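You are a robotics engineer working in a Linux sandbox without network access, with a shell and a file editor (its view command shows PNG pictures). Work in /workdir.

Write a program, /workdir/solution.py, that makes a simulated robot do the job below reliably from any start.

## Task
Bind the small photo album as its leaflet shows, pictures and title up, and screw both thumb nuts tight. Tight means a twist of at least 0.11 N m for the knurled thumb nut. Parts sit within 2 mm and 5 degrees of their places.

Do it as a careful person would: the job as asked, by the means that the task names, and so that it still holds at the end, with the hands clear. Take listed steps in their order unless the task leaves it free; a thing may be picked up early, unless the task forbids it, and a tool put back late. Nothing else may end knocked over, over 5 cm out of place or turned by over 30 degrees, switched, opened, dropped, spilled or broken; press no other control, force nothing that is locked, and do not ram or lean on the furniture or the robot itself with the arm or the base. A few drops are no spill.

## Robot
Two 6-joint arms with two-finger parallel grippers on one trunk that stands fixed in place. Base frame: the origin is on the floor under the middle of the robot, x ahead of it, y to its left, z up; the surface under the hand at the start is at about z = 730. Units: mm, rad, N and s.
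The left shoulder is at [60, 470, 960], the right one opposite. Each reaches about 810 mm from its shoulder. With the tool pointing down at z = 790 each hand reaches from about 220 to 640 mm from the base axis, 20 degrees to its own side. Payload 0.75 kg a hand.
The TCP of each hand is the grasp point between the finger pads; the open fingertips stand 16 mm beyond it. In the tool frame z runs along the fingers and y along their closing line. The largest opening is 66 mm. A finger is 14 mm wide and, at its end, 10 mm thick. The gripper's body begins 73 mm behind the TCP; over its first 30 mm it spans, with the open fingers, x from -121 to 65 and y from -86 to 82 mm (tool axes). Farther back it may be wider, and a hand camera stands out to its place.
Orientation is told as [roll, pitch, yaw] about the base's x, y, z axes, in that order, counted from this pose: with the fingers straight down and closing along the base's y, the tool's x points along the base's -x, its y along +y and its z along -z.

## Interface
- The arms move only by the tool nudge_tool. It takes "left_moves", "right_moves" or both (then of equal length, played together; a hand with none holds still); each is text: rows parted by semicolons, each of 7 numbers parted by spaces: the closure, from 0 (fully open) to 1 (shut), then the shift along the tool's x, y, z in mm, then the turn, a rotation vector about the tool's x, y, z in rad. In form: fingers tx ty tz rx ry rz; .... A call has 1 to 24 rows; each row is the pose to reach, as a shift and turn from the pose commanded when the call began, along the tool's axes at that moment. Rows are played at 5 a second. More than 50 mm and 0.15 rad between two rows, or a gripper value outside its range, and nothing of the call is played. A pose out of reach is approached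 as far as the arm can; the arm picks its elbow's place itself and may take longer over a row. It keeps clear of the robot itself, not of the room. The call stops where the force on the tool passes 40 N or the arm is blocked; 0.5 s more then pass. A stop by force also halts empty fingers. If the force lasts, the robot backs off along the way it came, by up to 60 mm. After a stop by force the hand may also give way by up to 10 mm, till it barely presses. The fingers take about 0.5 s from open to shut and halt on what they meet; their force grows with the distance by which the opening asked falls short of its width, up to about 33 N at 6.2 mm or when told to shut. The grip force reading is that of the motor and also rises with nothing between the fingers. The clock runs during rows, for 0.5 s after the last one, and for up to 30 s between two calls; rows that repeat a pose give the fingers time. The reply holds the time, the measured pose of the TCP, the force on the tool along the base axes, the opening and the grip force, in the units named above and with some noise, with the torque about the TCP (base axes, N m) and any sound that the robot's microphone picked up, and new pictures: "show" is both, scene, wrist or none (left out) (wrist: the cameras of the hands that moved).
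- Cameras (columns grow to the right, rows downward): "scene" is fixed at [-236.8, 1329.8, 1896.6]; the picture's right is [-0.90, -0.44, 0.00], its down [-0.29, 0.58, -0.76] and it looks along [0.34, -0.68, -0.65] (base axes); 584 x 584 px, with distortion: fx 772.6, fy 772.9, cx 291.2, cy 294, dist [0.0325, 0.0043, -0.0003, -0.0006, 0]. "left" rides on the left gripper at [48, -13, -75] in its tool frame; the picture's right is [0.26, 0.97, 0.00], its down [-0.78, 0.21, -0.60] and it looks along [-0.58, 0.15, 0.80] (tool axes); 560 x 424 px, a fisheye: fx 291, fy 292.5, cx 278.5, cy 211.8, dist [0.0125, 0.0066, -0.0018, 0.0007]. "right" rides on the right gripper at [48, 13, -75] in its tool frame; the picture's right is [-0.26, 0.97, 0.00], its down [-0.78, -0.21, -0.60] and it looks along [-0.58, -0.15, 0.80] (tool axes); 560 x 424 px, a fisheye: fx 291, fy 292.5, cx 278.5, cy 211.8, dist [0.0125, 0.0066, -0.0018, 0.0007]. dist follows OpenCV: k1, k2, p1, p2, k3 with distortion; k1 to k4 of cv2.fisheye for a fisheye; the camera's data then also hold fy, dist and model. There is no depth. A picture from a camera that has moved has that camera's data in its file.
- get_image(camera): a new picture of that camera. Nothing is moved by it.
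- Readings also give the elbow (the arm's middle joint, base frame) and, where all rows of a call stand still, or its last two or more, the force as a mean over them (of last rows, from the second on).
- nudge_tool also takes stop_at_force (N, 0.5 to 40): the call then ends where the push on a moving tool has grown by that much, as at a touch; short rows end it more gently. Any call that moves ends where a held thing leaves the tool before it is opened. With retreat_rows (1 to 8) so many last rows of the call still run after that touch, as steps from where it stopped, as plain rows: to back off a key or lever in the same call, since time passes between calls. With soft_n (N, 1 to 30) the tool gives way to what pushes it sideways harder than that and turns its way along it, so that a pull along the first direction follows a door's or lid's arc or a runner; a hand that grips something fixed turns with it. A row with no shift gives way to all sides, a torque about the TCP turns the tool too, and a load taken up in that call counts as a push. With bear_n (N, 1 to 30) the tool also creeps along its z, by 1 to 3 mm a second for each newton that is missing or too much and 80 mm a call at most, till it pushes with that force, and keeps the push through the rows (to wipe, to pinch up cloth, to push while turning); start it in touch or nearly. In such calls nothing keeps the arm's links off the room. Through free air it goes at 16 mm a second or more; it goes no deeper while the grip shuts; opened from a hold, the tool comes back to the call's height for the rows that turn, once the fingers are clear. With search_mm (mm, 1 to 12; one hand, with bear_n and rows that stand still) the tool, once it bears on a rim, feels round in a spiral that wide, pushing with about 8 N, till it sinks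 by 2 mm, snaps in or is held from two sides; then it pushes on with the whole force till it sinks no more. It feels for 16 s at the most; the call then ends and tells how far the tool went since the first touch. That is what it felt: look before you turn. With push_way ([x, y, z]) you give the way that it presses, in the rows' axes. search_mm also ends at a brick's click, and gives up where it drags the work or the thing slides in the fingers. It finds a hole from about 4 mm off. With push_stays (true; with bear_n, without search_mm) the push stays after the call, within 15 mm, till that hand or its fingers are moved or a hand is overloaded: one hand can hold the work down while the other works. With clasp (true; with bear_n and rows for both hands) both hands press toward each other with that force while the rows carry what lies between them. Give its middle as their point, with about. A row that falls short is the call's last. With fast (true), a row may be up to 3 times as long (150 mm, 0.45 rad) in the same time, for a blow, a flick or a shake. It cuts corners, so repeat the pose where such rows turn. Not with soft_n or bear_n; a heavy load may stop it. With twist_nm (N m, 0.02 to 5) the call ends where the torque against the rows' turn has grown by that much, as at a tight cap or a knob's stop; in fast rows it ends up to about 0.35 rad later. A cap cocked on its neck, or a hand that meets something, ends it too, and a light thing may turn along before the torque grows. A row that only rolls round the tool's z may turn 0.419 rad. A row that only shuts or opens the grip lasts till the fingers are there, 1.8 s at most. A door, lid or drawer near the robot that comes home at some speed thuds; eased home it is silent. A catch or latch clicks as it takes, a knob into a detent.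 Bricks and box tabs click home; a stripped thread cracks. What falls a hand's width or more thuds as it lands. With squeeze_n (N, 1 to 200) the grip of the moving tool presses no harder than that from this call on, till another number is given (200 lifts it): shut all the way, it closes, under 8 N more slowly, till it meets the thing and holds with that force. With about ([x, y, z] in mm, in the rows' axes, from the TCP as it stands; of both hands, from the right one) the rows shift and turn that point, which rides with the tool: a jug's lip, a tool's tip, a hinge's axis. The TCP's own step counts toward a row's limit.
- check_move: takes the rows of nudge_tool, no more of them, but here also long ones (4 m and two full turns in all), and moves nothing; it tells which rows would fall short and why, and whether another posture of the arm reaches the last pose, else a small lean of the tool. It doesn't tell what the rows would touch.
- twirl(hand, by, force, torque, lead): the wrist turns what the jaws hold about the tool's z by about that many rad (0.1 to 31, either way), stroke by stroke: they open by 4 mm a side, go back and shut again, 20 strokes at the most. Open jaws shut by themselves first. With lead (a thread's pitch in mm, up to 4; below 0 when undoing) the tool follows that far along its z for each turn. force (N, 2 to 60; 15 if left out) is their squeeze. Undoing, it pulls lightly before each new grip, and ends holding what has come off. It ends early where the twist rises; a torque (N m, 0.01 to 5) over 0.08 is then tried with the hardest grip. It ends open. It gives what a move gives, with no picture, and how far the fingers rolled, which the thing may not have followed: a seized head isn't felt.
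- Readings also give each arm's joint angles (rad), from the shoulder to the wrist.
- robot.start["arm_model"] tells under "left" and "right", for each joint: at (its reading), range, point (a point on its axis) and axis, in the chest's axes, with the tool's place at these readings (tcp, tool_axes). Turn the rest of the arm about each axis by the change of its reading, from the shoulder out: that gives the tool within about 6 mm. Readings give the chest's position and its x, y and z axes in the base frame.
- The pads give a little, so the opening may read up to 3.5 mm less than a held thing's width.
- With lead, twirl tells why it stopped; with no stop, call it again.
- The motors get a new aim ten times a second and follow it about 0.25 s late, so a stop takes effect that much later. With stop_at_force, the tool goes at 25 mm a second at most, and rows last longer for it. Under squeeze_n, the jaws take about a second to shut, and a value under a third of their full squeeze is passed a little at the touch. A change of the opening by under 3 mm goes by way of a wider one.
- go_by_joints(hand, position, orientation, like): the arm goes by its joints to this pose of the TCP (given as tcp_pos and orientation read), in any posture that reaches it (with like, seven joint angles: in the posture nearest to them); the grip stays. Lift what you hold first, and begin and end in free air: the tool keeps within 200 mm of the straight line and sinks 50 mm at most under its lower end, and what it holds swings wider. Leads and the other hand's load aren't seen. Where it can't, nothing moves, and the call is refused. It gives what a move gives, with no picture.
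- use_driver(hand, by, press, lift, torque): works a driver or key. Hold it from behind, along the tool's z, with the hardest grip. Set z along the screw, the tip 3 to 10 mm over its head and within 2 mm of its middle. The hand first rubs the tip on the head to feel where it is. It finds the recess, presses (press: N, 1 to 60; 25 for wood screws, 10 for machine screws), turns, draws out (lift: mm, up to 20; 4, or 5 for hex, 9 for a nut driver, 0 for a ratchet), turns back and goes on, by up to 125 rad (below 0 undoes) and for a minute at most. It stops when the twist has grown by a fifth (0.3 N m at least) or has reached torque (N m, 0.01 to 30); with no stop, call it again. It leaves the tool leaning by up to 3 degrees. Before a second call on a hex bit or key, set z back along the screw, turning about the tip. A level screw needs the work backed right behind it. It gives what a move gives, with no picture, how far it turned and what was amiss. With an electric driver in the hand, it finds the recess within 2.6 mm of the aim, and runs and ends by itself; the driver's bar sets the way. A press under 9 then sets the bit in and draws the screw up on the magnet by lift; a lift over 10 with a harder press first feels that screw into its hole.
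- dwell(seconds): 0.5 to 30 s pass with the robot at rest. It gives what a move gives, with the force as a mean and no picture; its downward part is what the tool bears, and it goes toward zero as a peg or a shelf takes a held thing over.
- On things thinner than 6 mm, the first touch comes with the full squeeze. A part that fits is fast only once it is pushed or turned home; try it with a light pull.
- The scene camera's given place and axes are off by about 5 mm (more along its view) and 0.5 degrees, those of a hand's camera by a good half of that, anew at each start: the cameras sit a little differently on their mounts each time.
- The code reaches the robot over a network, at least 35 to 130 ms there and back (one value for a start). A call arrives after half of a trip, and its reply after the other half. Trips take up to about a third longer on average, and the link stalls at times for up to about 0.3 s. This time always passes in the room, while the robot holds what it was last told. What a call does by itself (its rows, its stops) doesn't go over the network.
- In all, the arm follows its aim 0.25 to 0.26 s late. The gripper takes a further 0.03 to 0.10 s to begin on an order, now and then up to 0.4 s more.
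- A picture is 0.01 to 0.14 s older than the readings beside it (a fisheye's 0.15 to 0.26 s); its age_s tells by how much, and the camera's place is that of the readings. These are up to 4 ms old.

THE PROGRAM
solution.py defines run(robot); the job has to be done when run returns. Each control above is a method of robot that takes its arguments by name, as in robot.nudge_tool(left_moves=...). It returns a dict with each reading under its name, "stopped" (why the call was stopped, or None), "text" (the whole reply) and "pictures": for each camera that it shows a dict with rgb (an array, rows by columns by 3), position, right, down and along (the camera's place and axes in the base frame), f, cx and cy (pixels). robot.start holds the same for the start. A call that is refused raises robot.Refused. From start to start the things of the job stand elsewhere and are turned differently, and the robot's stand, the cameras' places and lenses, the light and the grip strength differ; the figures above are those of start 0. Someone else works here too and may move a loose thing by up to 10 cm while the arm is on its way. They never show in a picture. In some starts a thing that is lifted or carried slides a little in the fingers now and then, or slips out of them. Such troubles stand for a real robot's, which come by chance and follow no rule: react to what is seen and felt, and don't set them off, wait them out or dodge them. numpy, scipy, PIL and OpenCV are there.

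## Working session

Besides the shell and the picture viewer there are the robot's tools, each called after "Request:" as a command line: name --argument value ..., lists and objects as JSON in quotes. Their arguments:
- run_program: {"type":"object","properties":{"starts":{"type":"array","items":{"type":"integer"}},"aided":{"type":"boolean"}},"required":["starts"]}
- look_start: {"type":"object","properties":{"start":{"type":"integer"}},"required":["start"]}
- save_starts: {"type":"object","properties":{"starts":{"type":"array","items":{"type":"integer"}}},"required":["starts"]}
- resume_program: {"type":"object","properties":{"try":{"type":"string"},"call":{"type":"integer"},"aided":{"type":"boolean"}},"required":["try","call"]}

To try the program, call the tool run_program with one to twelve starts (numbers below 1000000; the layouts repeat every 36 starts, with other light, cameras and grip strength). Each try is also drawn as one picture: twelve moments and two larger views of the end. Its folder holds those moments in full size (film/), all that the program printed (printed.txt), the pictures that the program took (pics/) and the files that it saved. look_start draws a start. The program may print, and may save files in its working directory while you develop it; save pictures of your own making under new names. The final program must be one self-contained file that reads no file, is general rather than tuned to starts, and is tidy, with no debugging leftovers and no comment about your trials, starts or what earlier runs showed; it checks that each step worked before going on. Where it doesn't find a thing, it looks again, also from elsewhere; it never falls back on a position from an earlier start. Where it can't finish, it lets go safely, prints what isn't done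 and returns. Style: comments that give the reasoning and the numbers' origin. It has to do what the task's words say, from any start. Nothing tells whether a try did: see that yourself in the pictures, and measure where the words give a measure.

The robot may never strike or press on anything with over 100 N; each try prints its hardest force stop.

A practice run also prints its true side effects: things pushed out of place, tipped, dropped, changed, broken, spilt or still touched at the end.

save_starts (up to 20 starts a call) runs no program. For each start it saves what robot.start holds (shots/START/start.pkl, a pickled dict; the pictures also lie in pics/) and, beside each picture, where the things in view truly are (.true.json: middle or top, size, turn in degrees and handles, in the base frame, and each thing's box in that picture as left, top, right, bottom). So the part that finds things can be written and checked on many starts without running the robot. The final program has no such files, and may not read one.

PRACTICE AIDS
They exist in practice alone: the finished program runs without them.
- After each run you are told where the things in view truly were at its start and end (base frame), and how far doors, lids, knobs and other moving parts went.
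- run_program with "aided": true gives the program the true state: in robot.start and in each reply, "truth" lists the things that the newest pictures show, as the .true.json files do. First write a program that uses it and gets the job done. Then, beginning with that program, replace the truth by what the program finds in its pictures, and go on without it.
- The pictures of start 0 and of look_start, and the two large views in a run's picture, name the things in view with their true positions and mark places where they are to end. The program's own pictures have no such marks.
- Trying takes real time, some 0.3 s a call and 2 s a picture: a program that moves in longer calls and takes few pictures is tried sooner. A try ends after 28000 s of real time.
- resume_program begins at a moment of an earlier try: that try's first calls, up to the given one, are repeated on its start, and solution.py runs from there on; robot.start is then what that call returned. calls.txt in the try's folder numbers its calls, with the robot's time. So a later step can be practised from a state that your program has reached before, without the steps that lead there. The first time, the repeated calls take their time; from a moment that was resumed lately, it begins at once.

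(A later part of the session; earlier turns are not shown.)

```bash
cd /workdir; cat src/k_job.py
```

```text
# ------------------------------------------------------------------------------------- the job

# Where to aim, relative to the posts, when a part has met their tips instead of going on.
RETRIES = [(0, 0), (0, 0), (0, 1.6), (0, -1.6), (1.6, 0), (-1.6, 0)]
EMPTY = 0.6         # an opening; the thinnest part, a page's board, holds the fingers wider apart
STROKE = 2.85       # the last joint tightens from this reading to its negative; its range is 3.14
# N m: a little over the 0.11 that is asked for. The arm stops late and so twists on until the pads
# slip on the nut's rim, which they do from about 0.14 N m with a weak grip.
TWIST = 0.125

MOST_STEPS, MOST_SETBACKS, MOST_SEARCHES = 90, 12, 3    # the job itself takes about 30 steps


class Job(Hands):
    """Does one step after another, each chosen by what the pictures show at that time."""

    def __init__(self, robot):
        super().__init__(robot)
        self.scene, self.failures, self.searches = None, [], 0
        self.part, self.hold = None, None       # what is in the hand, and how
        self.low_edge = 1       # which of its long edges, by its own y, was nearer the fingertips

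    @property
    def done(self):
        return self.scene is not None and sum(self.scene.nutted.values()) == 2

    def step(self):
        if self.scene is None:
            self.scene = self.survey()
            tell(self.scene, self.arms)  # dbg
            topple(self)  # dbg
        for x, tight in self.scene.nutted.items():
            if not tight:
                return self.screw(x)
        for part in self.scene.parts:
            if self.scene.is_threaded(part.shape, part.pose):
                return self.accept(part)
        plan = choose(self.scene, self.arms, self.failures)
        if plan is None:
            self.searches += 1
            say('search for', self.scene.next_shape.name)  # dbg
            self.search(self.scene, self.searches)
            tell(self.scene)  # dbg
            return
        plan = self.approach(plan)
        if isinstance(plan, Pull):
            self.pull(plan)
        elif plan:
            self.take(plan)
            if not (plan.wanted and self.seat() or plan.part.shape.is_blank and self.turn_over()):
                self.lay_down()

    def approach(self, plan):
        """Looks at a part from close by. Returns the plan as it then stands, if it still holds."""
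        self.use(plan.arm)
        say('PLAN', describe(plan))  # dbg
        self.arm.grip(FULL_OPENING)
        far, near = plan.stations(self.scene)
        self.arm.travel(far)
        views = [self.arm.look()]
        self.arm.glide(near)
        views.append(self.arm.look())
        self.scene.update(views)
        if not plan.part.seen:      # it may have been moved between the two pictures
            say('  unseen')  # dbg
            self.arm.glide(far)
            self.scene.update([views[1], self.arm.look()])
            self.arm.glide(near)
        anew = choose(self.scene, self.arms, self.failures, plan)
        say('  anew', describe(anew))  # dbg
        if anew is None or anew.arm is not plan.arm or anew.part is not plan.part:
            return None
        step = step_between(plan.tool, anew.tool)
        if np.linalg.norm(step[:3]) > 35 or np.linalg.norm(step[3:]) > 0.4:
            return None
        return anew

    def take(self, plan):
        arm, part, shape = self.arm, plan.part, plan.part.shape
        arm.grip(opening_for(shape))
        arm.glide(backed(plan.tool, 28), 10)
        arm.glide(backed(plan.tool, 14), 6)
        arm.trim(backed(plan.tool, 14), [(0, 0, FINGERTIP)], 0.9)
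        self.failures.append(plan.tool)
        # Fingers that can't reach the full depth are pressed lightly on what is beneath them.
        arm.sink(arm.tool[2, 3] - plan.tool[2, 3] + min(plan.lift, 3.0), 4)
        say('  down', sb(plan.tool, arm.tool))  # dbg
        arm.relax()
        try:
            arm.grip(0)
        except Stopped:     # the fingers have scraped along what is beneath them
            arm.take_aim()
            arm.grip(0)
        say('  closed', arm.opening, sb(plan.tool, arm.tool))  # dbg
        if not EMPTY < arm.opening < shape.width + 3:
            raise Setback(f"the fingers missed the {shape.name}")
        self.part, self.hold = part, centred(shape, inverse(arm.tool) @ part.pose, arm.opening)
        self.low_edge = np.sign(part.pose[:3, 1] @ arm.tool[:3, 2])
        # A part that reaches under the edge of the robot's stand is drawn out as it rises.
        below, under = arm.tool, STAND_FRONT + 5 - carry(part.pose, shape.top())[:, 0].min()
        if under > 0:
            arm.glide(backed(below, 20), 8)
        arm.glide(pose((max(under, 0), 0, 0)) @ backed(below, 45), 8)
        view = self.measure_hold()
        self.failures.pop()
        if rider := self.scene.rider(part, arm.tool @ self.hold, view):
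            arm.glide(backed(below, 12), 8)
            arm.glide(below, 4, free=False)
            self.let_go(arm.tool @ self.hold).riders.append(rider)
            raise Setback(f"the {rider.shape.name} comes up with the {shape.name}")
        self.scene.ground.free[self.scene.ground.cells(carry(part.pose, shape.top(2, 6)))] = 1

    def may_hold(self, shape):
        """Whether the opening suits a part; a page may be held by its photos, 36 mm wide."""
        least = 30 if shape.is_page else shape.width - 5
        return least < self.arm.opening < shape.width + 3

    def measure_hold(self):
        """Measures how the part sits in the fingers, where it may slide; returns the picture."""
        arm, shape = self.arm, self.part.shape
        view = arm.look()
        if not self.may_hold(shape):
            raise Setback(f"the {shape.name} has slipped")
        roll = 0.005 if shape is SPACER_STRIP else 0.06     # a spacer is too narrow to show it
        doubts = [spread(3, 1, 2, roll, 0.06, 0.015), spread(10, 2, 6, 2.5 * roll, 0.25, 0.03)]
        if shape is NUT:
            doubts = [spread(2, 0.5, 1, 0.01, 0.01, 0.01), spread(4, 0.5, 3, 0.01, 0.01, 0.01)]
        for doubt in doubts:
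            fit = Fit(shape, [view], arm.tool @ self.hold, doubt)
            say('  hold', sb(self.hold, inverse(arm.tool) @ fit.pose), 'n%d %.2f' % (fit.support, fit.share), arm.opening)  # dbg
            if believable(fit) and fit.share > 0.5:
                break
        if believable(fit):
            self.hold = inverse(arm.tool) @ fit.pose
        elif shape is not NUT:      # the fingers hide most of a nut
            raise Setback(f"the {shape.name} isn't to be seen in the fingers")
        return view

    def let_go(self, place):
        """Opens the fingers and draws back; the part is taken to lie at this pose."""
        arm, part = self.arm, self.part
        arm.relax()
        arm.grip(opening_for(part.shape))
        self.part = None
        part.put_at(place)
        arm.glide(backed(arm.tool, 50), 8)
        arm.grip(FULL_OPENING)
        return part

    def seat(self):
        """Puts the held part in its place. Returns False if it can't be done with this hold."""
        plan = plan_seating(self.scene, self.arm, self.part, self.hold)
        if plan is None:
            return False
        return (self.set_on_post if self.part.shape is NUT else self.thread)(plan[0])

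    def holding(self, place, height, aside=(0, 0)):
        """The tool's pose that has the held part at a height over a place."""
        return pose((*aside, height)) @ place @ inverse(self.hold)

    def heights(self):
        """How far each hole of the held part is above its seat."""
        return self.scene.offsets(self.part.shape, self.arm.tool @ self.hold)[1]

    def thread(self, seat):
        """Lowers a leaf over both posts. It is on once it has sunk well below their tips."""
        arm, shape, tips = self.arm, self.part.shape, POST_TOP - self.scene.stack_height
        arm.travel(self.holding(seat, tips + 35))
        self.measure_hold()
        for aside in RETRIES:
            plan = plan_seating(self.scene, arm, self.part, self.hold, [seat])
            if plan is None:
                return False
            arm.glide(self.holding(seat, tips + 15, aside), 7)
            arm.glide(self.holding(seat, tips + 5, aside), 4)
            self.measure_hold()
            arm.trim(self.holding(seat, tips + 5, aside), carry(self.hold, shape.holes), 0.6)
            say('  over', sb(raised(seat, tips), arm.tool @ self.hold))  # dbg
            depth = np.clip(tips - plan[1], 7, 10)
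            arm.sink(self.heights().mean() - tips + depth, 3)
            self.measure_hold()
            say('  in', sb(raised(seat, tips), arm.tool @ self.hold), self.heights() - tips, 'lift %.1f' % plan[1])  # dbg
            if self.heights().max() < tips - depth / 2:
                if self.heights().mean() > plan[1] + 2:
                    arm.glide(self.holding(seat, plan[1]), 4, free=False)
                self.inspect(self.let_go(seat))
                return True
            arm.glide(raised(arm.tool, 25), 6, free=False)
        raise Setback(f"the {shape.name} doesn't go onto the posts")

    def set_on_post(self, seat):
        """Lowers a nut onto its post, where it holds so that lifting it would lift the album.

        It sinks by only 3.5 mm, and a picture doesn't tell its height that well. So it is first
        touched down on the front cover, 35 mm from the post.
        """
        arm, scene = self.arm, self.scene
        beside = seat.copy()
        beside[:3, 3] = carry(scene.jig, (0.45 * scene.free_post, 10, scene.stack_height))
        arm.travel(self.holding(beside, 30))
        for aside in RETRIES:
            self.measure_hold()
            arm.glide(self.holding(beside, 20), 8)
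            arm.glide(self.holding(beside, 3), 4)
            if not arm.touch_down(5):
                raise Setback("the nut doesn't meet the front cover")
            # The picture is sure only across its line of sight.
            nut = arm.tool @ self.hold
            sight = nut[:3, 3] - arm.kinematics.camera_pose(arm.joints)[:3, 3]
            say('  gauge %.1f' % (nut[2, 3] - beside[2, 3]))  # dbg
            self.hold = inverse(arm.tool) @ pose(sight * (beside - nut)[2, 3] / sight[2]) @ nut
            arm.glide(self.holding(beside, 28), 8)
            arm.glide(self.holding(seat, NUT_SINKS + 18, aside), 8)
            arm.glide(self.holding(seat, NUT_SINKS + 5, aside), 4)
            if arm.trim(self.holding(seat, NUT_SINKS + 5, aside), [self.hold[:3, 3]], 0.5) > 2:
                arm.glide(raised(arm.tool, 15), 6)
                continue
            say('  over', sb(seat, arm.tool @ self.hold))  # dbg
            arm.sink(self.heights()[0], 3)
            arm.touch_down(3)
            say('  in', sb(seat, arm.tool @ self.hold))  # dbg
            miss, height = scene.offsets(NUT, arm.tool @ self.hold)
            if miss[0] < 4 and height[0] < 0.6 * NUT_SINKS:
                self.let_go(seat)
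                return True
            arm.glide(raised(arm.tool, 20), 6, free=False)
        raise Setback("the nut doesn't go onto its post")

    def inspect(self, part):
        """Measures where a part that was just let go has come to lie."""
        views = [self.arm.look()]
        self.arm.glide(backed(self.arm.tool, 40))
        views.append(self.arm.look())
        fit = confirmed(part.shape, views, part.pose, spread(2, 2, 3, 0.04, 0.04, 0.02), part.shape is NUT)
        say('  PLACED', part.shape.name, fit and (sb(part.pose, fit.pose), round(fit.support), round(fit.share, 2)))  # dbg
        if fit:
            part.take_over(fit)
        else:
            self.scene.parts.remove(part)
            self.look_at(self.scene, part.middle)

    def accept(self, part):
        """Takes a part that is on the posts into the album."""
        scene = self.scene
        if part.shape is NUT:
            scene.nutted[scene.free_post] = False
        else:
            if scene.offsets(part.shape, part.pose)[1].max() > 2.5:
                self.press_down(part)
            scene.stacked.append(part.shape)
        scene.parts.remove(part)
        self.failures.clear()
        self.searches = 0
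        say('DONE', part.shape.name)  # dbg

    def upright_over(self, spot):
        """Takes the arm that best reaches a spot, and returns its tool's pose, fingertips there."""
        places = [tool_pose(*spot + (0, 0, FINGERTIP), yaw) for yaw in np.arange(8) * np.pi / 4]
        options = [(reach_costs(arm, place[None])[0] + 0.1 * (arm is not self.arm), arm, place)
                   for arm in self.arms for place in places if arm.reaches(place, raised(place, 60))]
        if not options:
            raise Setback("no hand reaches the posts")
        _, arm, place = min(options, key=lambda option: option[0])
        self.use(arm)
        return place

    def press_down(self, part):
        """Pushes a leaf that hangs on the posts down, beside the hole that is higher."""
        say('  press down', self.scene.offsets(part.shape, part.pose))  # dbg
        higher = max(part.shape.holes, key=lambda hole: carry(part.pose, hole)[2])
        spot = carry(part.pose, higher * (0.6, 1, 1))
        place = self.upright_over(np.r_[spot[:2], JIG_TOP + self.scene.stack_height])
        self.arm.grip(0)
        self.arm.travel(raised(place, 45))
        self.arm.glide(raised(place, -2), 4, free=False)
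        self.arm.glide(raised(place, 45), 10)

    def lay_down(self):
        """Lays the held part where it is out of the way and easy to take again."""
        arm, part = self.arm, self.part
        grasp = inverse(self.hold)
        if part.shape is NUT:       # as nearly upright as the hand can set it down
            grasp = (tool_pose(0, 0, NUT_HEAD + 1.5, 0, np.clip(tilt_of(grasp), TILTS[0], TILTS[-1]))
                     @ pose(-carry(self.hold, (0, 0, NUT_HEAD))))
        elif arm.opening < part.shape.height + 1:   # on its edge; leaning, it falls back as it lay
            grasp = (pose((0, self.low_edge * part.shape.width / 2, 2), (self.low_edge * 0.35, 0, 0))
                     @ inverse(centred(SPACER_STRIP, self.hold, 0)))
        place = plan_parking(self.scene, self.arms, arm, part, grasp)
        say('  lay down', place is not None and show(place))  # dbg
        if place is None:
            place, grasp = part.pose, inverse(self.hold)
        arm.travel(backed(place @ grasp, 45))
        if part.shape is not NUT:
            with contextlib.suppress(Setback):      # if it can't be seen, it is laid down blindly
                self.measure_hold()
                grasp = inverse(self.hold)
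        arm.glide(backed(place @ grasp, 14), 10)
        arm.glide(place @ grasp, 5, free=False)
        self.let_go(place).laid = True

    def turn_over(self):
        """Tips the held leaf onto its other side. Returns False if this hold doesn't allow it."""
        plan = plan_turning(self.scene, self.arm, self.part, inverse(self.hold))
        say('  turn over', plan and (show(plan[0]), plan[1], self.arm.joints_for(plan[0])))  # dbg
        if plan is None:
            return False
        tool, spot = plan
        self.arm.travel(raised(tool, 120))
        self.arm.glide(raised(tool, 15))
        self.arm.glide(raised(tool, -2), 5, free=False)
        self.scene.parts.remove(self.let_go(pose(spot)))
        self.look_at(self.scene, spot)
        tell(self.scene)  # dbg
        return True

    def pull(self, plan):
        arm = self.arm
        self.failures.append(plan.tool)
        arm.grip(0)
        arm.glide(plan.tool @ pose((0, 0, -40)), 10)
        arm.glide(plan.tool @ pose((0, 0, -12)), 8)
        arm.glide(raised(plan.tool, -1.5), 4, free=False)
        say('  hook', sb(plan.tool, arm.tool))  # dbg
        arm.glide(pose(plan.way) @ raised(plan.tool, -1.5), 6, free=False)
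        arm.glide(pose(-0.15 * plan.way) @ raised(arm.tool, 8), 6, free=False)
        arm.rise()
        self.scene.parts.remove(plan.part)
        self.look_at(self.scene, plan.part.middle + plan.way / 2)

    def screw(self, x):
        """Runs a nut down its post, in strokes of the last joint alone, until it resists twice.

        The arm stops a quarter of a second late, and meanwhile the fingers roll off a nut that is
        fast. So the strokes are slow, and slower still once the nut has resisted.
        """
        top = self.upright_over(self.scene.post(x)[:3, 3] - (0, 0, 1))
        arm, resisted = self.arm, False
        top = top @ pose(rotation=(0, 0, arm.joints_for(top)[5] * arm.kinematics.unscrews - STROKE))
        arm.grip(opening_for(NUT))
        arm.travel(raised(top, 30))
        for stroke in range(16):
            place = raised(top, -0.5 * min(stroke, 6))      # the nut sinks 0.7 mm with a stroke
            miss = (arm.tool - place)[:3, 3]
            if np.linalg.norm(miss) > 4:
                arm.glide(raised(place, 14), 6)
                arm.glide(raised(place, 1), 4)
            elif miss[2] > 1:
                arm.press(miss[2])
            arm.trim(place, [(0, 0, FINGERTIP)], 0.6 if stroke == 0 or resisted else 1.2)
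            arm.relax()
            arm.grip(0)
            if not self.may_hold(NUT):
                del self.scene.nutted[x]
                raise Setback("there is no nut on the post")
            before = arm.tool  # dbg
            if stroke % 8 == 0 and not resisted:        # a light push makes the thread catch
                arm.press(3)
            try:
                arm.roll(*((STROKE - 1.5, 0.07) if resisted else (-STROKE, 0.22)), twist_nm=TWIST)
                resisted = False
                say('    ', stroke, 'free', (before - place)[:3, 3], (arm.tool - place)[:3, 3], arm.last[arm.side + '_ft_torque'][2], arm.last[arm.side + '_gripper_force'])  # dbg
            except Stopped as stop:
                twisted = "torque" in str(stop)
                self.scene.nutted[x], resisted = resisted and twisted, twisted
                say('    ', stroke, 'STOP', (before - place)[:3, 3], (arm.tool - place)[:3, 3], 'at %.2f' % (arm.joints[5] * arm.kinematics.unscrews), arm.last[arm.side + '_gripper_force'])  # dbg
                arm.take_aim()
            arm.relax()
            arm.grip(opening_for(NUT))
            spy(arm, stroke)  # dbg
            if self.scene.nutted[x]:
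                arm.glide(raised(arm.tool, 50), 8)
                return
            if np.linalg.norm((arm.tool - place)[:2, 3]) > 3:
                arm.glide(raised(arm.tool, 20), 6)
            arm.roll(STROKE)
        raise Setback("the nut doesn't come tight")

    def get_clear(self):
        """After a setback: draws the hand up and lays down what it still holds."""
        arm, scene = self.arm, self.scene
        arm.take_aim()
        arm.grip(0 if self.part else min(FULL_OPENING, max(arm.opening + 8, opening_for(NUT))))
        if self.part and arm.opening < EMPTY:
            scene.parts.remove(self.part)
            self.part = None
        elif self.part and scene.is_threaded(self.part.shape, arm.tool @ self.hold):
            self.let_go(arm.tool @ self.hold)
        arm.rise()
        if self.part:
            self.lay_down()

    def recover(self):
        """Gets clear and looks at what has become of the spot where the hand was."""
        spot = carry(self.arm.tool, (0, 0, FINGERTIP))
        self.get_clear()
        if self.scene:
            self.look_at(self.scene, spot)
            tell(self.scene)  # dbg

    def work(self):
        """Goes on until the album is bound, or until too many steps have failed."""
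        setbacks, shaken = [], False
        for _ in range(MOST_STEPS):
            try:
                if shaken:
                    self.recover()
                shaken = False
                self.step()
            except (Setback, self.arm.robot.Refused, np.linalg.LinAlgError) as setback:
                say('SETBACK', setback)  # dbg
                setbacks, shaken = setbacks + [setback], True
            if self.done or len(setbacks) > MOST_SETBACKS or self.searches > MOST_SEARCHES:
                break
            if self.arm.robot.n > CAP: break  # dbg
        print('setbacks', len(setbacks), 'calls', self.arm.robot.n, 'cpu %.0f' % time.process_time())  # dbg
        if setbacks and not self.done:
            print(f"The last setback was that {setbacks[-1]}.")

    def leave(self):
        """Lets go of whatever is still held, takes the hand away and tells what isn't done."""
        for act in (self.get_clear, self.arm.park):
            with contextlib.suppress(Setback, self.arm.robot.Refused):
                act()
        stacked, nutted = (self.scene.stacked, self.scene.nutted) if self.scene else ([], {})
        undone = [f"the {shape.name} isn't on the posts" for shape in LEAVES[len(stacked):]]
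        undone += ["a thumb nut isn't tight"] * (2 - sum(nutted.values()))
        print("Not done: " + "; ".join(undone) + "." if undone else "The album is bound.")


def centred(shape, hold, opening):
    """A hold as the jaws make it: they turn a part square and push it to their middle."""
    if shape is NUT:
        return pose((0, -carry(hold, (0, 0, NUT_HEAD))[1], 0)) @ hold
    side = np.sign(hold[1, 1])
    along = unit(hold[:3, 0] * (1, 0, 1))
    across = (0, side, 0) if shape is SPACER_STRIP else unit(hold[:3, 1] - hold[:3, 1] @ along * along)
    # A page that is held by its photos sits off the middle; the pads give by about 1.3 mm.
    aside = side * max(0.0, shape.width - opening - 1.3) / 2 * shape.is_page
    return pose((hold[0, 3], aside, hold[2, 3]),
                np.column_stack([along, across, np.cross(along, across)]))


def run(robot):
    robot = Tap(robot)  # dbg
    job = Job(robot)
    try:
        job.work()
    finally:
        job.leave()
```

```bash
cd /workdir; cat src/h_scene.py src/j_survey.py
```

```text
# ----------------------------------------------------------------------------------- the scene

PARTS_LEVEL = 747.0     # most parts lie on a rest, with their upper side at about this height
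UNMOVED = spread(1.5, 1.5, 1, 0.02, 0.012, 0.015)       # how a part seems to move between postures


def shown(view, colour, points):
    """How likely each point is to show a material, and whether the picture holds it at all."""
    pixels = view.pixels(points).reshape(1, -1, 2)
    return sample(view.colour(colour), pixels)[0], sample(view.clear, pixels)[0] > 0


def share_shown(views, colour, points):
    likes, seen = np.hstack([shown(view, colour, points) for view in views])
    return (likes * seen).sum() / max(seen.sum(), len(points) / 5)


def plausible(fit):
    """Whether a part could rest there; the leaflet's drawings stand upright and higher."""
    lean = abs(fit.pose[2, 0]) if fit.shape is SPACER_STRIP else lean_of(fit.pose)
    return 715 < fit.pose[2, 3] < 800 and (fit.shape is NUT or lean < 0.7)


def sightings_in(view, shapes):
    """What a picture shows of these kinds of parts. The finds stay with the picture."""
    unsought = [shape for shape in shapes if shape not in view.sightings]
    plan = Plan(view, PARTS_LEVEL) if unsought else None
    for shape in unsought:
        view.sightings[shape] = [Sighting(fit) for fit in find_in_view(shape, plan)
                                 if plausible(fit)]
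    return [sighting for shape in shapes for sighting in view.sightings[shape]]


def jig_shown(view, place):
    """How clearly a picture shows pine around the back cover and posts on it, if it lies so."""
    rim = np.vstack([patch(190, 0, middle=(0, 42 * a)) for a in (-1, 1)])
    posts = [np.array([(x, HOLE_Y, z) for z in range(10, 33, 2)]) for x in (-HOLE_X, HOLE_X)]
    return (share_shown([view], "pine", carry(place, rim))
            * min(share_shown([view], "brass", carry(place, post)) for post in posts)) ** 2


def landmarks(views):
    """Sightings of the covers and pages, for a calibration; as yet they may differ by 45 mm."""
    shapes, chosen = [BACK_COVER, FRONT_COVER, *PAGES], []
    finds = [(view, sighting) for view in views for sighting in sightings_in(view, shapes)]
    for shape in shapes:
        own = sorted(((view, s, s.place()) for view, s in finds if s.key is shape),
                     key=lambda find: find[1].support)
        votes = np.array([jig_shown(view, place) if shape is BACK_COVER else sighting.support
                          for view, sighting, place in own])
        if len(own) and votes.max() > 0.05:
            agree = np.array([[np.linalg.norm((a - b)[:2, 3]) < 45 and a[:3, 0] @ b[:3, 0] > 0.9
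                               for *_, a in own] for *_, b in own])
            best = itertools.compress(own, agree[np.argmax(agree @ votes)])
            chosen += {view: sighting for view, sighting, _ in best}.values()
    return chosen


class Ground:
    """Where the pictures have shown free table and pine wood; newer pictures outweigh older."""

    CELL = 3.0
    SPOTS = grid(np.arange(100, 790, CELL), np.arange(-520, 680, CELL))

    def __init__(self):
        self.free, self.pine, self.table = np.zeros((3, *self.SPOTS.shape[:2]), np.float32)

    def add(self, view):
        eye = view.pose[:3, 3] - (0, 0, TABLE)
        slant = np.linalg.norm(self.SPOTS[..., :2] - eye[:2], axis=2) / eye[2]
        trust = np.clip(1.4 - slant, 0, 0.7)        # none beyond 55 degrees off the plumb
        for height in (TABLE + 15, TABLE + 1):      # a rest's top and foot
            pixels = view.pixels(self.SPOTS + (0, 0, height))
            weight = trust * sample(view.clear, pixels)
            pine, bare = (sample(view.colour(name), pixels) for name in ("pine", "bare"))
            self.pine += weight * bare * (pine - 2 * (bare - pine) - self.pine) / 2
        self.free += weight * (sample(view.colour("table"), pixels) - self.free)
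        # The table is what lies between the larger patches of its wood.
        wood = cv2.findNonZero(np.uint8(cv2.blur(self.free, (9, 9)) > 0.6))
        if wood is not None:
            cv2.fillConvexPoly(self.table, cv2.convexHull(wood), 1)

    def cells(self, points):
        """The indices of the cells that hold these points."""
        index = np.int32((points[..., :2] - self.SPOTS[0, 0, :2]) / self.CELL + 0.5)
        return tuple(np.clip(index[..., 1 - k], 0, self.free.shape[k] - 1) for k in (0, 1))

    def rests(self, jig):
        """Pose and length of each rest: the rectangle that takes in most pine and least table."""
        pine, found = self.pine * self.table, []
        pine[self.cells(carry(jig, patch(260, 104, step=2)))] = -0.3
        for length in REST_LENGTHS:
            size = (round(length / self.CELL) | 1, round(REST_WIDTH / self.CELL) | 1)
            best, place = 0.1 * size[0] * size[1], None
            for turned, place_of in turned_maps(pine, pine > 0.3, self.SPOTS, (self.CELL,) * 2,
                                                (40, 16), 1.5):
                _, score, _, cell = cv2.minMaxLoc(box_sum(turned, size))
                if score > best:
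                    best, place = score, raised(place_of(*cell), TABLE)
            if place is not None:
                found.append((place, length))
                pine[self.cells(carry(place, patch(length + 12, REST_WIDTH + 12, step=2)))] = -0.3
        return found


def same_spot(shape, place, other):
    if shape is NUT:
        return np.linalg.norm((place - other)[:2] @ (0, 0, NUT_HEIGHT / 2, 1)) < 14
    return overlap(place, other, shape.width) > 0.45


class Part:
    """A loose part as it was last seen."""

    def __init__(self, shape, place):
        self.shape, self.support = shape, 0
        self.seen = False       # by the latest pictures
        self.laid = False       # where it lies, by the robot
        self.riders = []        # the parts that came up with it when it was lifted
        self.put_at(place)

    def put_at(self, place):
        self.pose, self.covariance, self.views = place, spread(5, 5, 5, 0.1, 0.1, 0.1), []

    def take_over(self, fit):
        """Adopts a new fit, but keeps the pictures that showed the part better."""
        before = self.middle
        self.pose, self.covariance, self.seen = fit.pose, fit.covariance, True
        moved = np.linalg.norm(self.middle - before)
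        if moved > 5 or fit.support > 0.4 * self.support:
            self.support, self.views = fit.support, fit.views
        self.laid = self.laid and moved < 20

    @property
    def middle(self):
        return carry(self.pose, (0, 0, self.shape.height / 2))

    @property
    def may_be_rolled(self):
        """Whether a spacer may lean sideways, which the pictures hardly show.

        Rolled by over 11 degrees, its diagonal, it turns on in the jaws and levers the posts over.
        Only one that rests on two different heights can lie so, unless it was laid there with care.
        """
        pitch, roll = abs(self.pose[2, :2])
        return self.shape is SPACER_STRIP and not self.laid and (pitch > 0.035 or roll > 0.26)

    def is_at(self, place):
        return same_spot(self.shape, place, self.pose)

    def gap_over(self, points):
        """How far the part's underside is above each point; NaN where it isn't above or below."""
        up = self.pose[2, :3]
        own = carry(inverse(self.pose), points)
        gaps = -own[:, 2] / up[2]
        inside = (abs(own + gaps[:, None] * up)[:, :2] < (LENGTH / 2, self.shape.width / 2)).all(1)
        return np.where(inside, gaps, np.nan)

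    def meets(self, other):
        """Whether the two overlap as seen from above."""
        return other is not self and any(
            np.isfinite(flat.gap_over(carry(part.pose, part.shape.top(3)))).any()
            for flat, part in ((self, other), (other, self)) if flat.shape is not NUT)

    def lies_on(self, other):
        """Whether this part is in the way of lifting another."""
        if not self.meets(other):
            return False
        if self in other.riders or other in self.riders:
            return self in other.riders
        if self.shape is NUT:
            return other.gap_over(self.middle[None])[0] < 0
        points = carry(other.pose, other.shape.top(3) * (1, 1, 0.5))
        gaps = self.gap_over(points) + self.shape.thickness / 2
        shared = np.isfinite(gaps)
        if shared.sum() < 3:
            return False
        evidence = np.clip(gaps[shared].mean() / 5, -1, 1)
        # Where a spacer meets a leaf, the colour tells better than the heights which is on top.
        for spacer, leaf, sign in ((self, other, 1), (other, self, -1)):
            if spacer.shape is SPACER_STRIP and leaf.shape not in (SPACER_STRIP, NUT):
                for view in spacer.views:
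                    grey, seen = shown(view, "grey", points[shared])
                    evidence += sign * ((2 * grey - 1) * seen).sum() / (len(grey) + 40)
        return evidence > 0


class Scene:
    """The jig, the rests and the parts that are not yet on the posts."""

    def __init__(self, jig):
        self.jig = flat_pose(*jig[:2, 3], JIG_TOP, yaw_of(jig))
        self.ground, self.rests, self.parts = Ground(), [], []
        self.stacked = []       # the leaves on the posts
        self.nutted = {}        # for each post that has a nut, by its x: whether that is tight

    @property
    def stack_height(self):
        """The height at which the next leaf will rest; a spacer is as thick as the photos."""
        return COVER + sum(shape.thickness for shape in self.stacked)

    @property
    def next_shape(self):
        return (LEAVES + [NUT])[len(self.stacked)]

    @property
    def free_post(self):
        return -HOLE_X if HOLE_X in self.nutted else HOLE_X

    def seats(self, shape):
        """The poses in which a part of this kind is in its place, if its turn were now."""
        if shape is NUT:
            return [self.post(self.free_post) @ flat_pose(0, 0, -NUT_SINKS, yaw)
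                    for yaw in np.arange(12) * np.pi / 6]
        seat = self.jig @ pose((0, HOLE_Y - shape.hole_y, self.stack_height))
        return [seat, seat @ HALF_TURN] if shape is SPACER_STRIP else [seat]

    def post(self, x):
        """The pose of a post's tip."""
        return self.jig @ pose((x, HOLE_Y, POST_TOP))

    def offsets(self, shape, place):
        """For each hole of a part at this pose: its distance from its post, and its height over
        the place where it belongs."""
        seat = min(self.seats(shape), key=lambda seat: -seat[:3, 0] @ place[:3, 0])
        misses = carry(place, shape.holes) - carry(seat, shape.holes)
        return np.linalg.norm(misses[:, :2], axis=1), misses[:, 2]

    def is_threaded(self, shape, place):
        """Whether the part whose turn it is has the posts through its holes, if it lies so."""
        aside, above = self.offsets(shape, place)
        if shape is NUT:    # one that stands beside the post is 8 mm from it at least
            return shape is self.next_shape and aside[0] < 6 and above[0] < NUT_SINKS + 2
        return (shape is self.next_shape and aside.max() < 3 and place[2, 2] > 0.95
                and -5 < above.min() and above.max() < POST_TOP - self.stack_height - 3)

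    def is_over_seat(self, part):
        """Whether a loose part reaches over the stack."""
        points = carry(inverse(self.jig), carry(part.pose, part.shape.top()))
        over = (abs(points[:, :2]) < (LENGTH / 2 + 2, LEAF_WIDTH / 2 + 2)).all(1)
        return (over & (points[:, 2] > self.stack_height + 1)).any()

    def surface(self, without):
        """Points, a millimetre apart, on the upper side of everything but one part."""
        fixtures = [(raised(self.jig, TABLE - JIG_TOP), JIG)]
        fixtures += [(place, rest_patches(length)) for place, length in self.rests]
        points = [carry(place, patch(length, width, height, 1, middle))
                  for place, patches in fixtures for length, width, height, middle in patches]
        # Beside a spacer the photos of the page below stand as high as the spacer will.
        top = self.stacked[-1] if self.stacked else BACK_COVER
        top = PAGES[0] if top.is_page else BACK_COVER
        things = [(top, raised(self.jig, self.stack_height - top.thickness))]
        things += [(NUT, self.post(x)) for x in self.nutted]
        things += [(part.shape, part.pose) for part in self.parts if part is not without]
        return np.vstack(points + [carry(place, shape.top(1)) for shape, place in things])

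    def rider(self, part, lifted, view):
        """The neighbour, if any, that has come up with a part that is now at the pose `lifted`."""
        for other in filter(part.meets, self.parts):
            up, down = (Fit(other.shape, [view], move @ other.pose, spread(4, 4, 4, 0.1, 0.1, 0.05))
                        for move in (lifted @ inverse(part.pose), np.eye(4)))
            say('  rider?', other.shape.name, 'up %.0f %.2f down %.0f %.2f' % (up.support, up.share, down.support, down.share))  # dbg
            if believable(up) and up.share > 0.45 and up.support > 1.3 * down.support:
                return other
        return None

    def of(self, shape):
        return [part for part in self.parts if part.shape is shape]

    def update(self, views):
        """Takes in new pictures, made with empty hands."""
        shapes, due = dict.fromkeys(LEAVES[len(self.stacked):] + [NUT]), self.next_shape
        for view in views:
            self.ground.add(view)
            sightings_in(view, shapes)
        self.rests = self.ground.rests(self.jig)
        parts = [part for shape in shapes for part in self.revise(shape, views)]
        if due in BLANKS and not any(part.shape is due and part.seen for part in parts):
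            if blanks := self.revise(BLANKS[due], views):
                parts = blanks + [part for part in parts if part.shape is not due]
        self.parts = [part for part in parts if not self.is_mirage(part, parts)]

    def revise(self, shape, views):
        """The parts of one kind: those that the pictures confirm or at least don't rule out."""
        known, fits, found = self.of(shape), [], []
        finds = [(view, sighting) for view in views for sighting in sightings_in(view, [shape])]
        for view, sighting in sorted(finds, key=lambda find: -find[1].support):
            guess = sighting.place()
            on_table = self.ground.table[self.ground.cells(guess[:3, 3])]
            if on_table and not any(same_spot(shape, guess, fit.pose) for _, fit in fits):
                fit = confirmed(shape, views, guess, first_doubt(view, guess), shape is NUT)
                fits += [(fit.support, fit)] if fit else []
        # What is known of a part counts too, unless a fresh find explains the pictures better.
        for part in known:
            part.seen = False
            fit = confirmed(shape, views, part.pose, part.covariance + UNMOVED)
            fits += [(1.2 * fit.support, fit)] if fit else []
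        for _, fit in sorted(fits, key=lambda entry: -entry[0]):
            if not any(part.is_at(fit.pose) for part in found):
                found.append(next((part for part in known
                                   if part.is_at(fit.pose) and part not in found),
                                  Part(shape, fit.pose)))
                found[-1].take_over(fit)
        unseen = [part for part in known if part not in found
                  and not any(other.is_at(part.pose) for other in found)
                  and share_shown(views, "bare", carry(part.pose, shape.core)) < 0.35 + 0.3 * (shape is NUT)]
        parts = sorted(found, key=lambda part: -part.support) + unseen
        return parts if shape in (SPACER_STRIP, NUT) else parts[:1]

    def is_mirage(self, part, parts):
        """Whether a find is a part that is in its place already, or a spot in a photo."""
        if part.shape is SPACER_STRIP and self.stacked:
            top = self.seats(SPACER_STRIP)[0]
            below = part.middle[2] < top[2, 3] - 1 or self.stacked[-1] is SPACER_STRIP
            aside = np.linalg.norm(carry(inverse(top), part.middle)[1:])
            return below and part.is_at(top) and aside < 9
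        if part.shape is NUT:
            on_post = any(part.is_at(self.post(x)) for x in self.nutted)
            around = part.middle + ring(6) * 6
            return on_post or any((leaf.gap_over(around) > -PAGE_PHOTOS).all()
                                  for leaf in parts if leaf.shape.is_page)
        return False


def confirmed(shape, views, guess, doubt, any_way_up=False):
    """A fit to the four pictures that show a spot best, if two of them bear it out."""
    def worth(view):
        seen = shown(view, "bare", carry(guess, shape.top(10)))[1].mean()
        return seen / np.linalg.norm(view.pose[:3, 3] - guess[:3, 3]) ** 2 if seen > 0.25 else 0

    views = sorted(filter(worth, views), key=worth)[-4:]
    if len(views) < 2:
        return None
    fit = Fit(shape, views, guess, doubt)
    if any_way_up and believable(fit):
        fit = fit_nut(views, fit.pose)
    least = (8, 0.5) if shape is NUT else (12, 0.25)
    agreeing = sum(w.sum() > least[0] and w.mean() > least[1] for w in fit.weights if len(w))
    solid = share_shown(views, "bare", carry(fit.pose, shape.core)) < 0.2
    if shape.is_blank:      # photos or a title would take up two fifths of one half
        halves = [carry(fit.pose, patch(150, 24, shape.thickness, middle=(0, y))) for y in (-9, 9)]
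        solid = all(share_shown(views, shape.colour, half) > 0.8 for half in halves)
    return fit if believable(fit) and plausible(fit) and agreeing >= 2 and solid else None
# ------------------------------------------------------------------------------ looking around

# Stations of the tool as x and y from the jig, height, yaw and tilt; y and yaw are mirrored for
# the right arm. The camera looks back past the fingers, away from the side that its yaw tells.
OVERVIEW = [(-75, 330, 980, np.pi, -0.25), (65, 330, 980, np.pi, -0.2), (185, 300, 960, np.pi, 0),
            (65, 480, 980, np.pi / 2, -0.1), (65, 330, 980, np.pi / 2, 0),
            (65, 170, 960, np.pi / 2, 0)]
AT_THE_JIG = [(0, 20, 880, np.pi / 2, 0), (0, 40, 860, np.pi / 2, 0.3),
              (30, 10, 880, -np.pi / 2, -0.2), (50, 40, 900, np.pi, 0)]
AHEAD = np.array([335.0, 0.0])      # the middle of the space that both arms reach


class Hands:
    """Both arms. They take turns, because one that is close by bends the other's way."""

    def __init__(self, robot):
        self.arms = [Arm(robot, side) for side in ("left", "right")]
        self.arm, self.priors = self.arms[1], {}
        for arm in self.arms:
            arm.take_aim()

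    def use(self, arm):
        if arm is not self.arm:
            self.arm.park()
            self.arm = arm

    def look_from(self, x, y, z, yaw, tilt):
        """A picture from this station or the nearest within reach, in a list; else none."""
        arm = self.arm
        home = np.array([360, 0.6 * arm.kinematics.shoulder[1]])
        for share, swerve in itertools.product(np.arange(0, 0.9, 0.08), (0, 0.3, -0.3)):
            place = tool_pose(*((x, y) + share * (home - (x, y))), z, yaw + swerve, tilt)
            if arm.reaches(place):
                arm.travel(place)
                return [arm.look()]
        return []

    def tour(self, arm, stations, origin):
        """Pictures from some stations. The table ends sooner on the right than on the left."""
        self.use(arm)
        arm.grip(FULL_OPENING)
        side, scale = (1, 1.0) if arm.side == "left" else (-1, 0.55)
        return [view for x, y, z, yaw, tilt in stations for view in
                self.look_from(origin[0] + x, origin[1] + side * scale * y, z, side * yaw, tilt)]

    def gauge_camera(self, views):
        """Learns a camera's place on the tool and its colour cast from its first pictures."""
        arm = self.arm
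        arm.kinematics.errors[10:], information = calibrate_mount(views)
        prior = np.diag(ERROR_SIGMA ** -2.0)
        prior[10:, 10:] = np.linalg.inv(np.linalg.inv(information)
                                        + spread(0.3, 0.3, 0.3, 0.001, 0.001, 0.001))
        self.priors[arm.kinematics] = (arm.kinematics.errors.copy(), prior)
        for view in views:
            view.refresh()
        arm.cast = colour_cast(views)
        for view in views:
            view.balance(arm.cast)

    def survey(self):
        """Looks over the table with both hands, learns the arms' errors and finds the parts."""
        views, origin = [], AHEAD
        for arm in self.arms:
            own = self.tour(arm, OVERVIEW, origin)
            self.gauge_camera(own)
            views += own
            origin = self.find_jig(views, origin)[:2, 3]
            views += self.tour(arm, AT_THE_JIG, origin)
        scene = Scene(self.find_jig(views, origin))
        scene.update(views)
        return scene

    def find_jig(self, views, origin):
        """Calibrates the arms with these pictures, and with more if they don't show the jig."""
        for shift in ((0, -120), (60, 100), (-40, -200), None):
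            sightings = landmarks(views)
            if sum(sighting.key is BACK_COVER for sighting in sightings) >= 2:
                places = calibrate(self.priors, sightings)
                say('calibrated', len(sightings), 'misfit', np.percentile([s.misfit for s in sightings], [50, 80, 95]), show(places[BACK_COVER]))  # dbg
                for view in views:
                    view.refresh()
                return places[BACK_COVER]
            if shift:
                views += self.tour(self.arm, OVERVIEW[-2:] + AT_THE_JIG[-1:], origin + shift)
        raise Setback("the jig with the back cover isn't to be seen")

    def look_at(self, scene, spot):
        """Looks at a spot from three sides, with the arm that is nearer to it."""
        self.use(min(self.arms, key=lambda arm: np.linalg.norm(arm.kinematics.shoulder - spot)
                     - 60 * (arm is self.arm)))
        self.arm.grip(FULL_OPENING)
        toward = self.arm.kinematics.shoulder - spot
        yaws = np.arctan2(toward[1], toward[0]) + np.array([-0.9, 0, 0.9])
        scene.update([view for yaw in yaws for view in self.look_from(
            spot[0] + 60 * np.cos(yaw), spot[1] + 60 * np.sin(yaw), 910, yaw, 0)])

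    def search(self, scene, attempt):
        """Looks over the whole table again, each time from other places and other sides."""
        shift = 45 * ring(5)[2 * attempt % 5, :2]
        stations = [(x, y, z - 40, yaw + 0.5 * (-1) ** attempt, tilt) for x, y, z, yaw, tilt in OVERVIEW]
        stations += [(0, 330, 920, 0, 0), (0, 130, 920, 0.3, 0), (170, 90, 920, 2.4, 0.2)]
        for arm in sorted(self.arms, key=lambda arm: arm is not self.arm):
            scene.update(self.tour(arm, stations, scene.jig[:2, 3] + shift))
```

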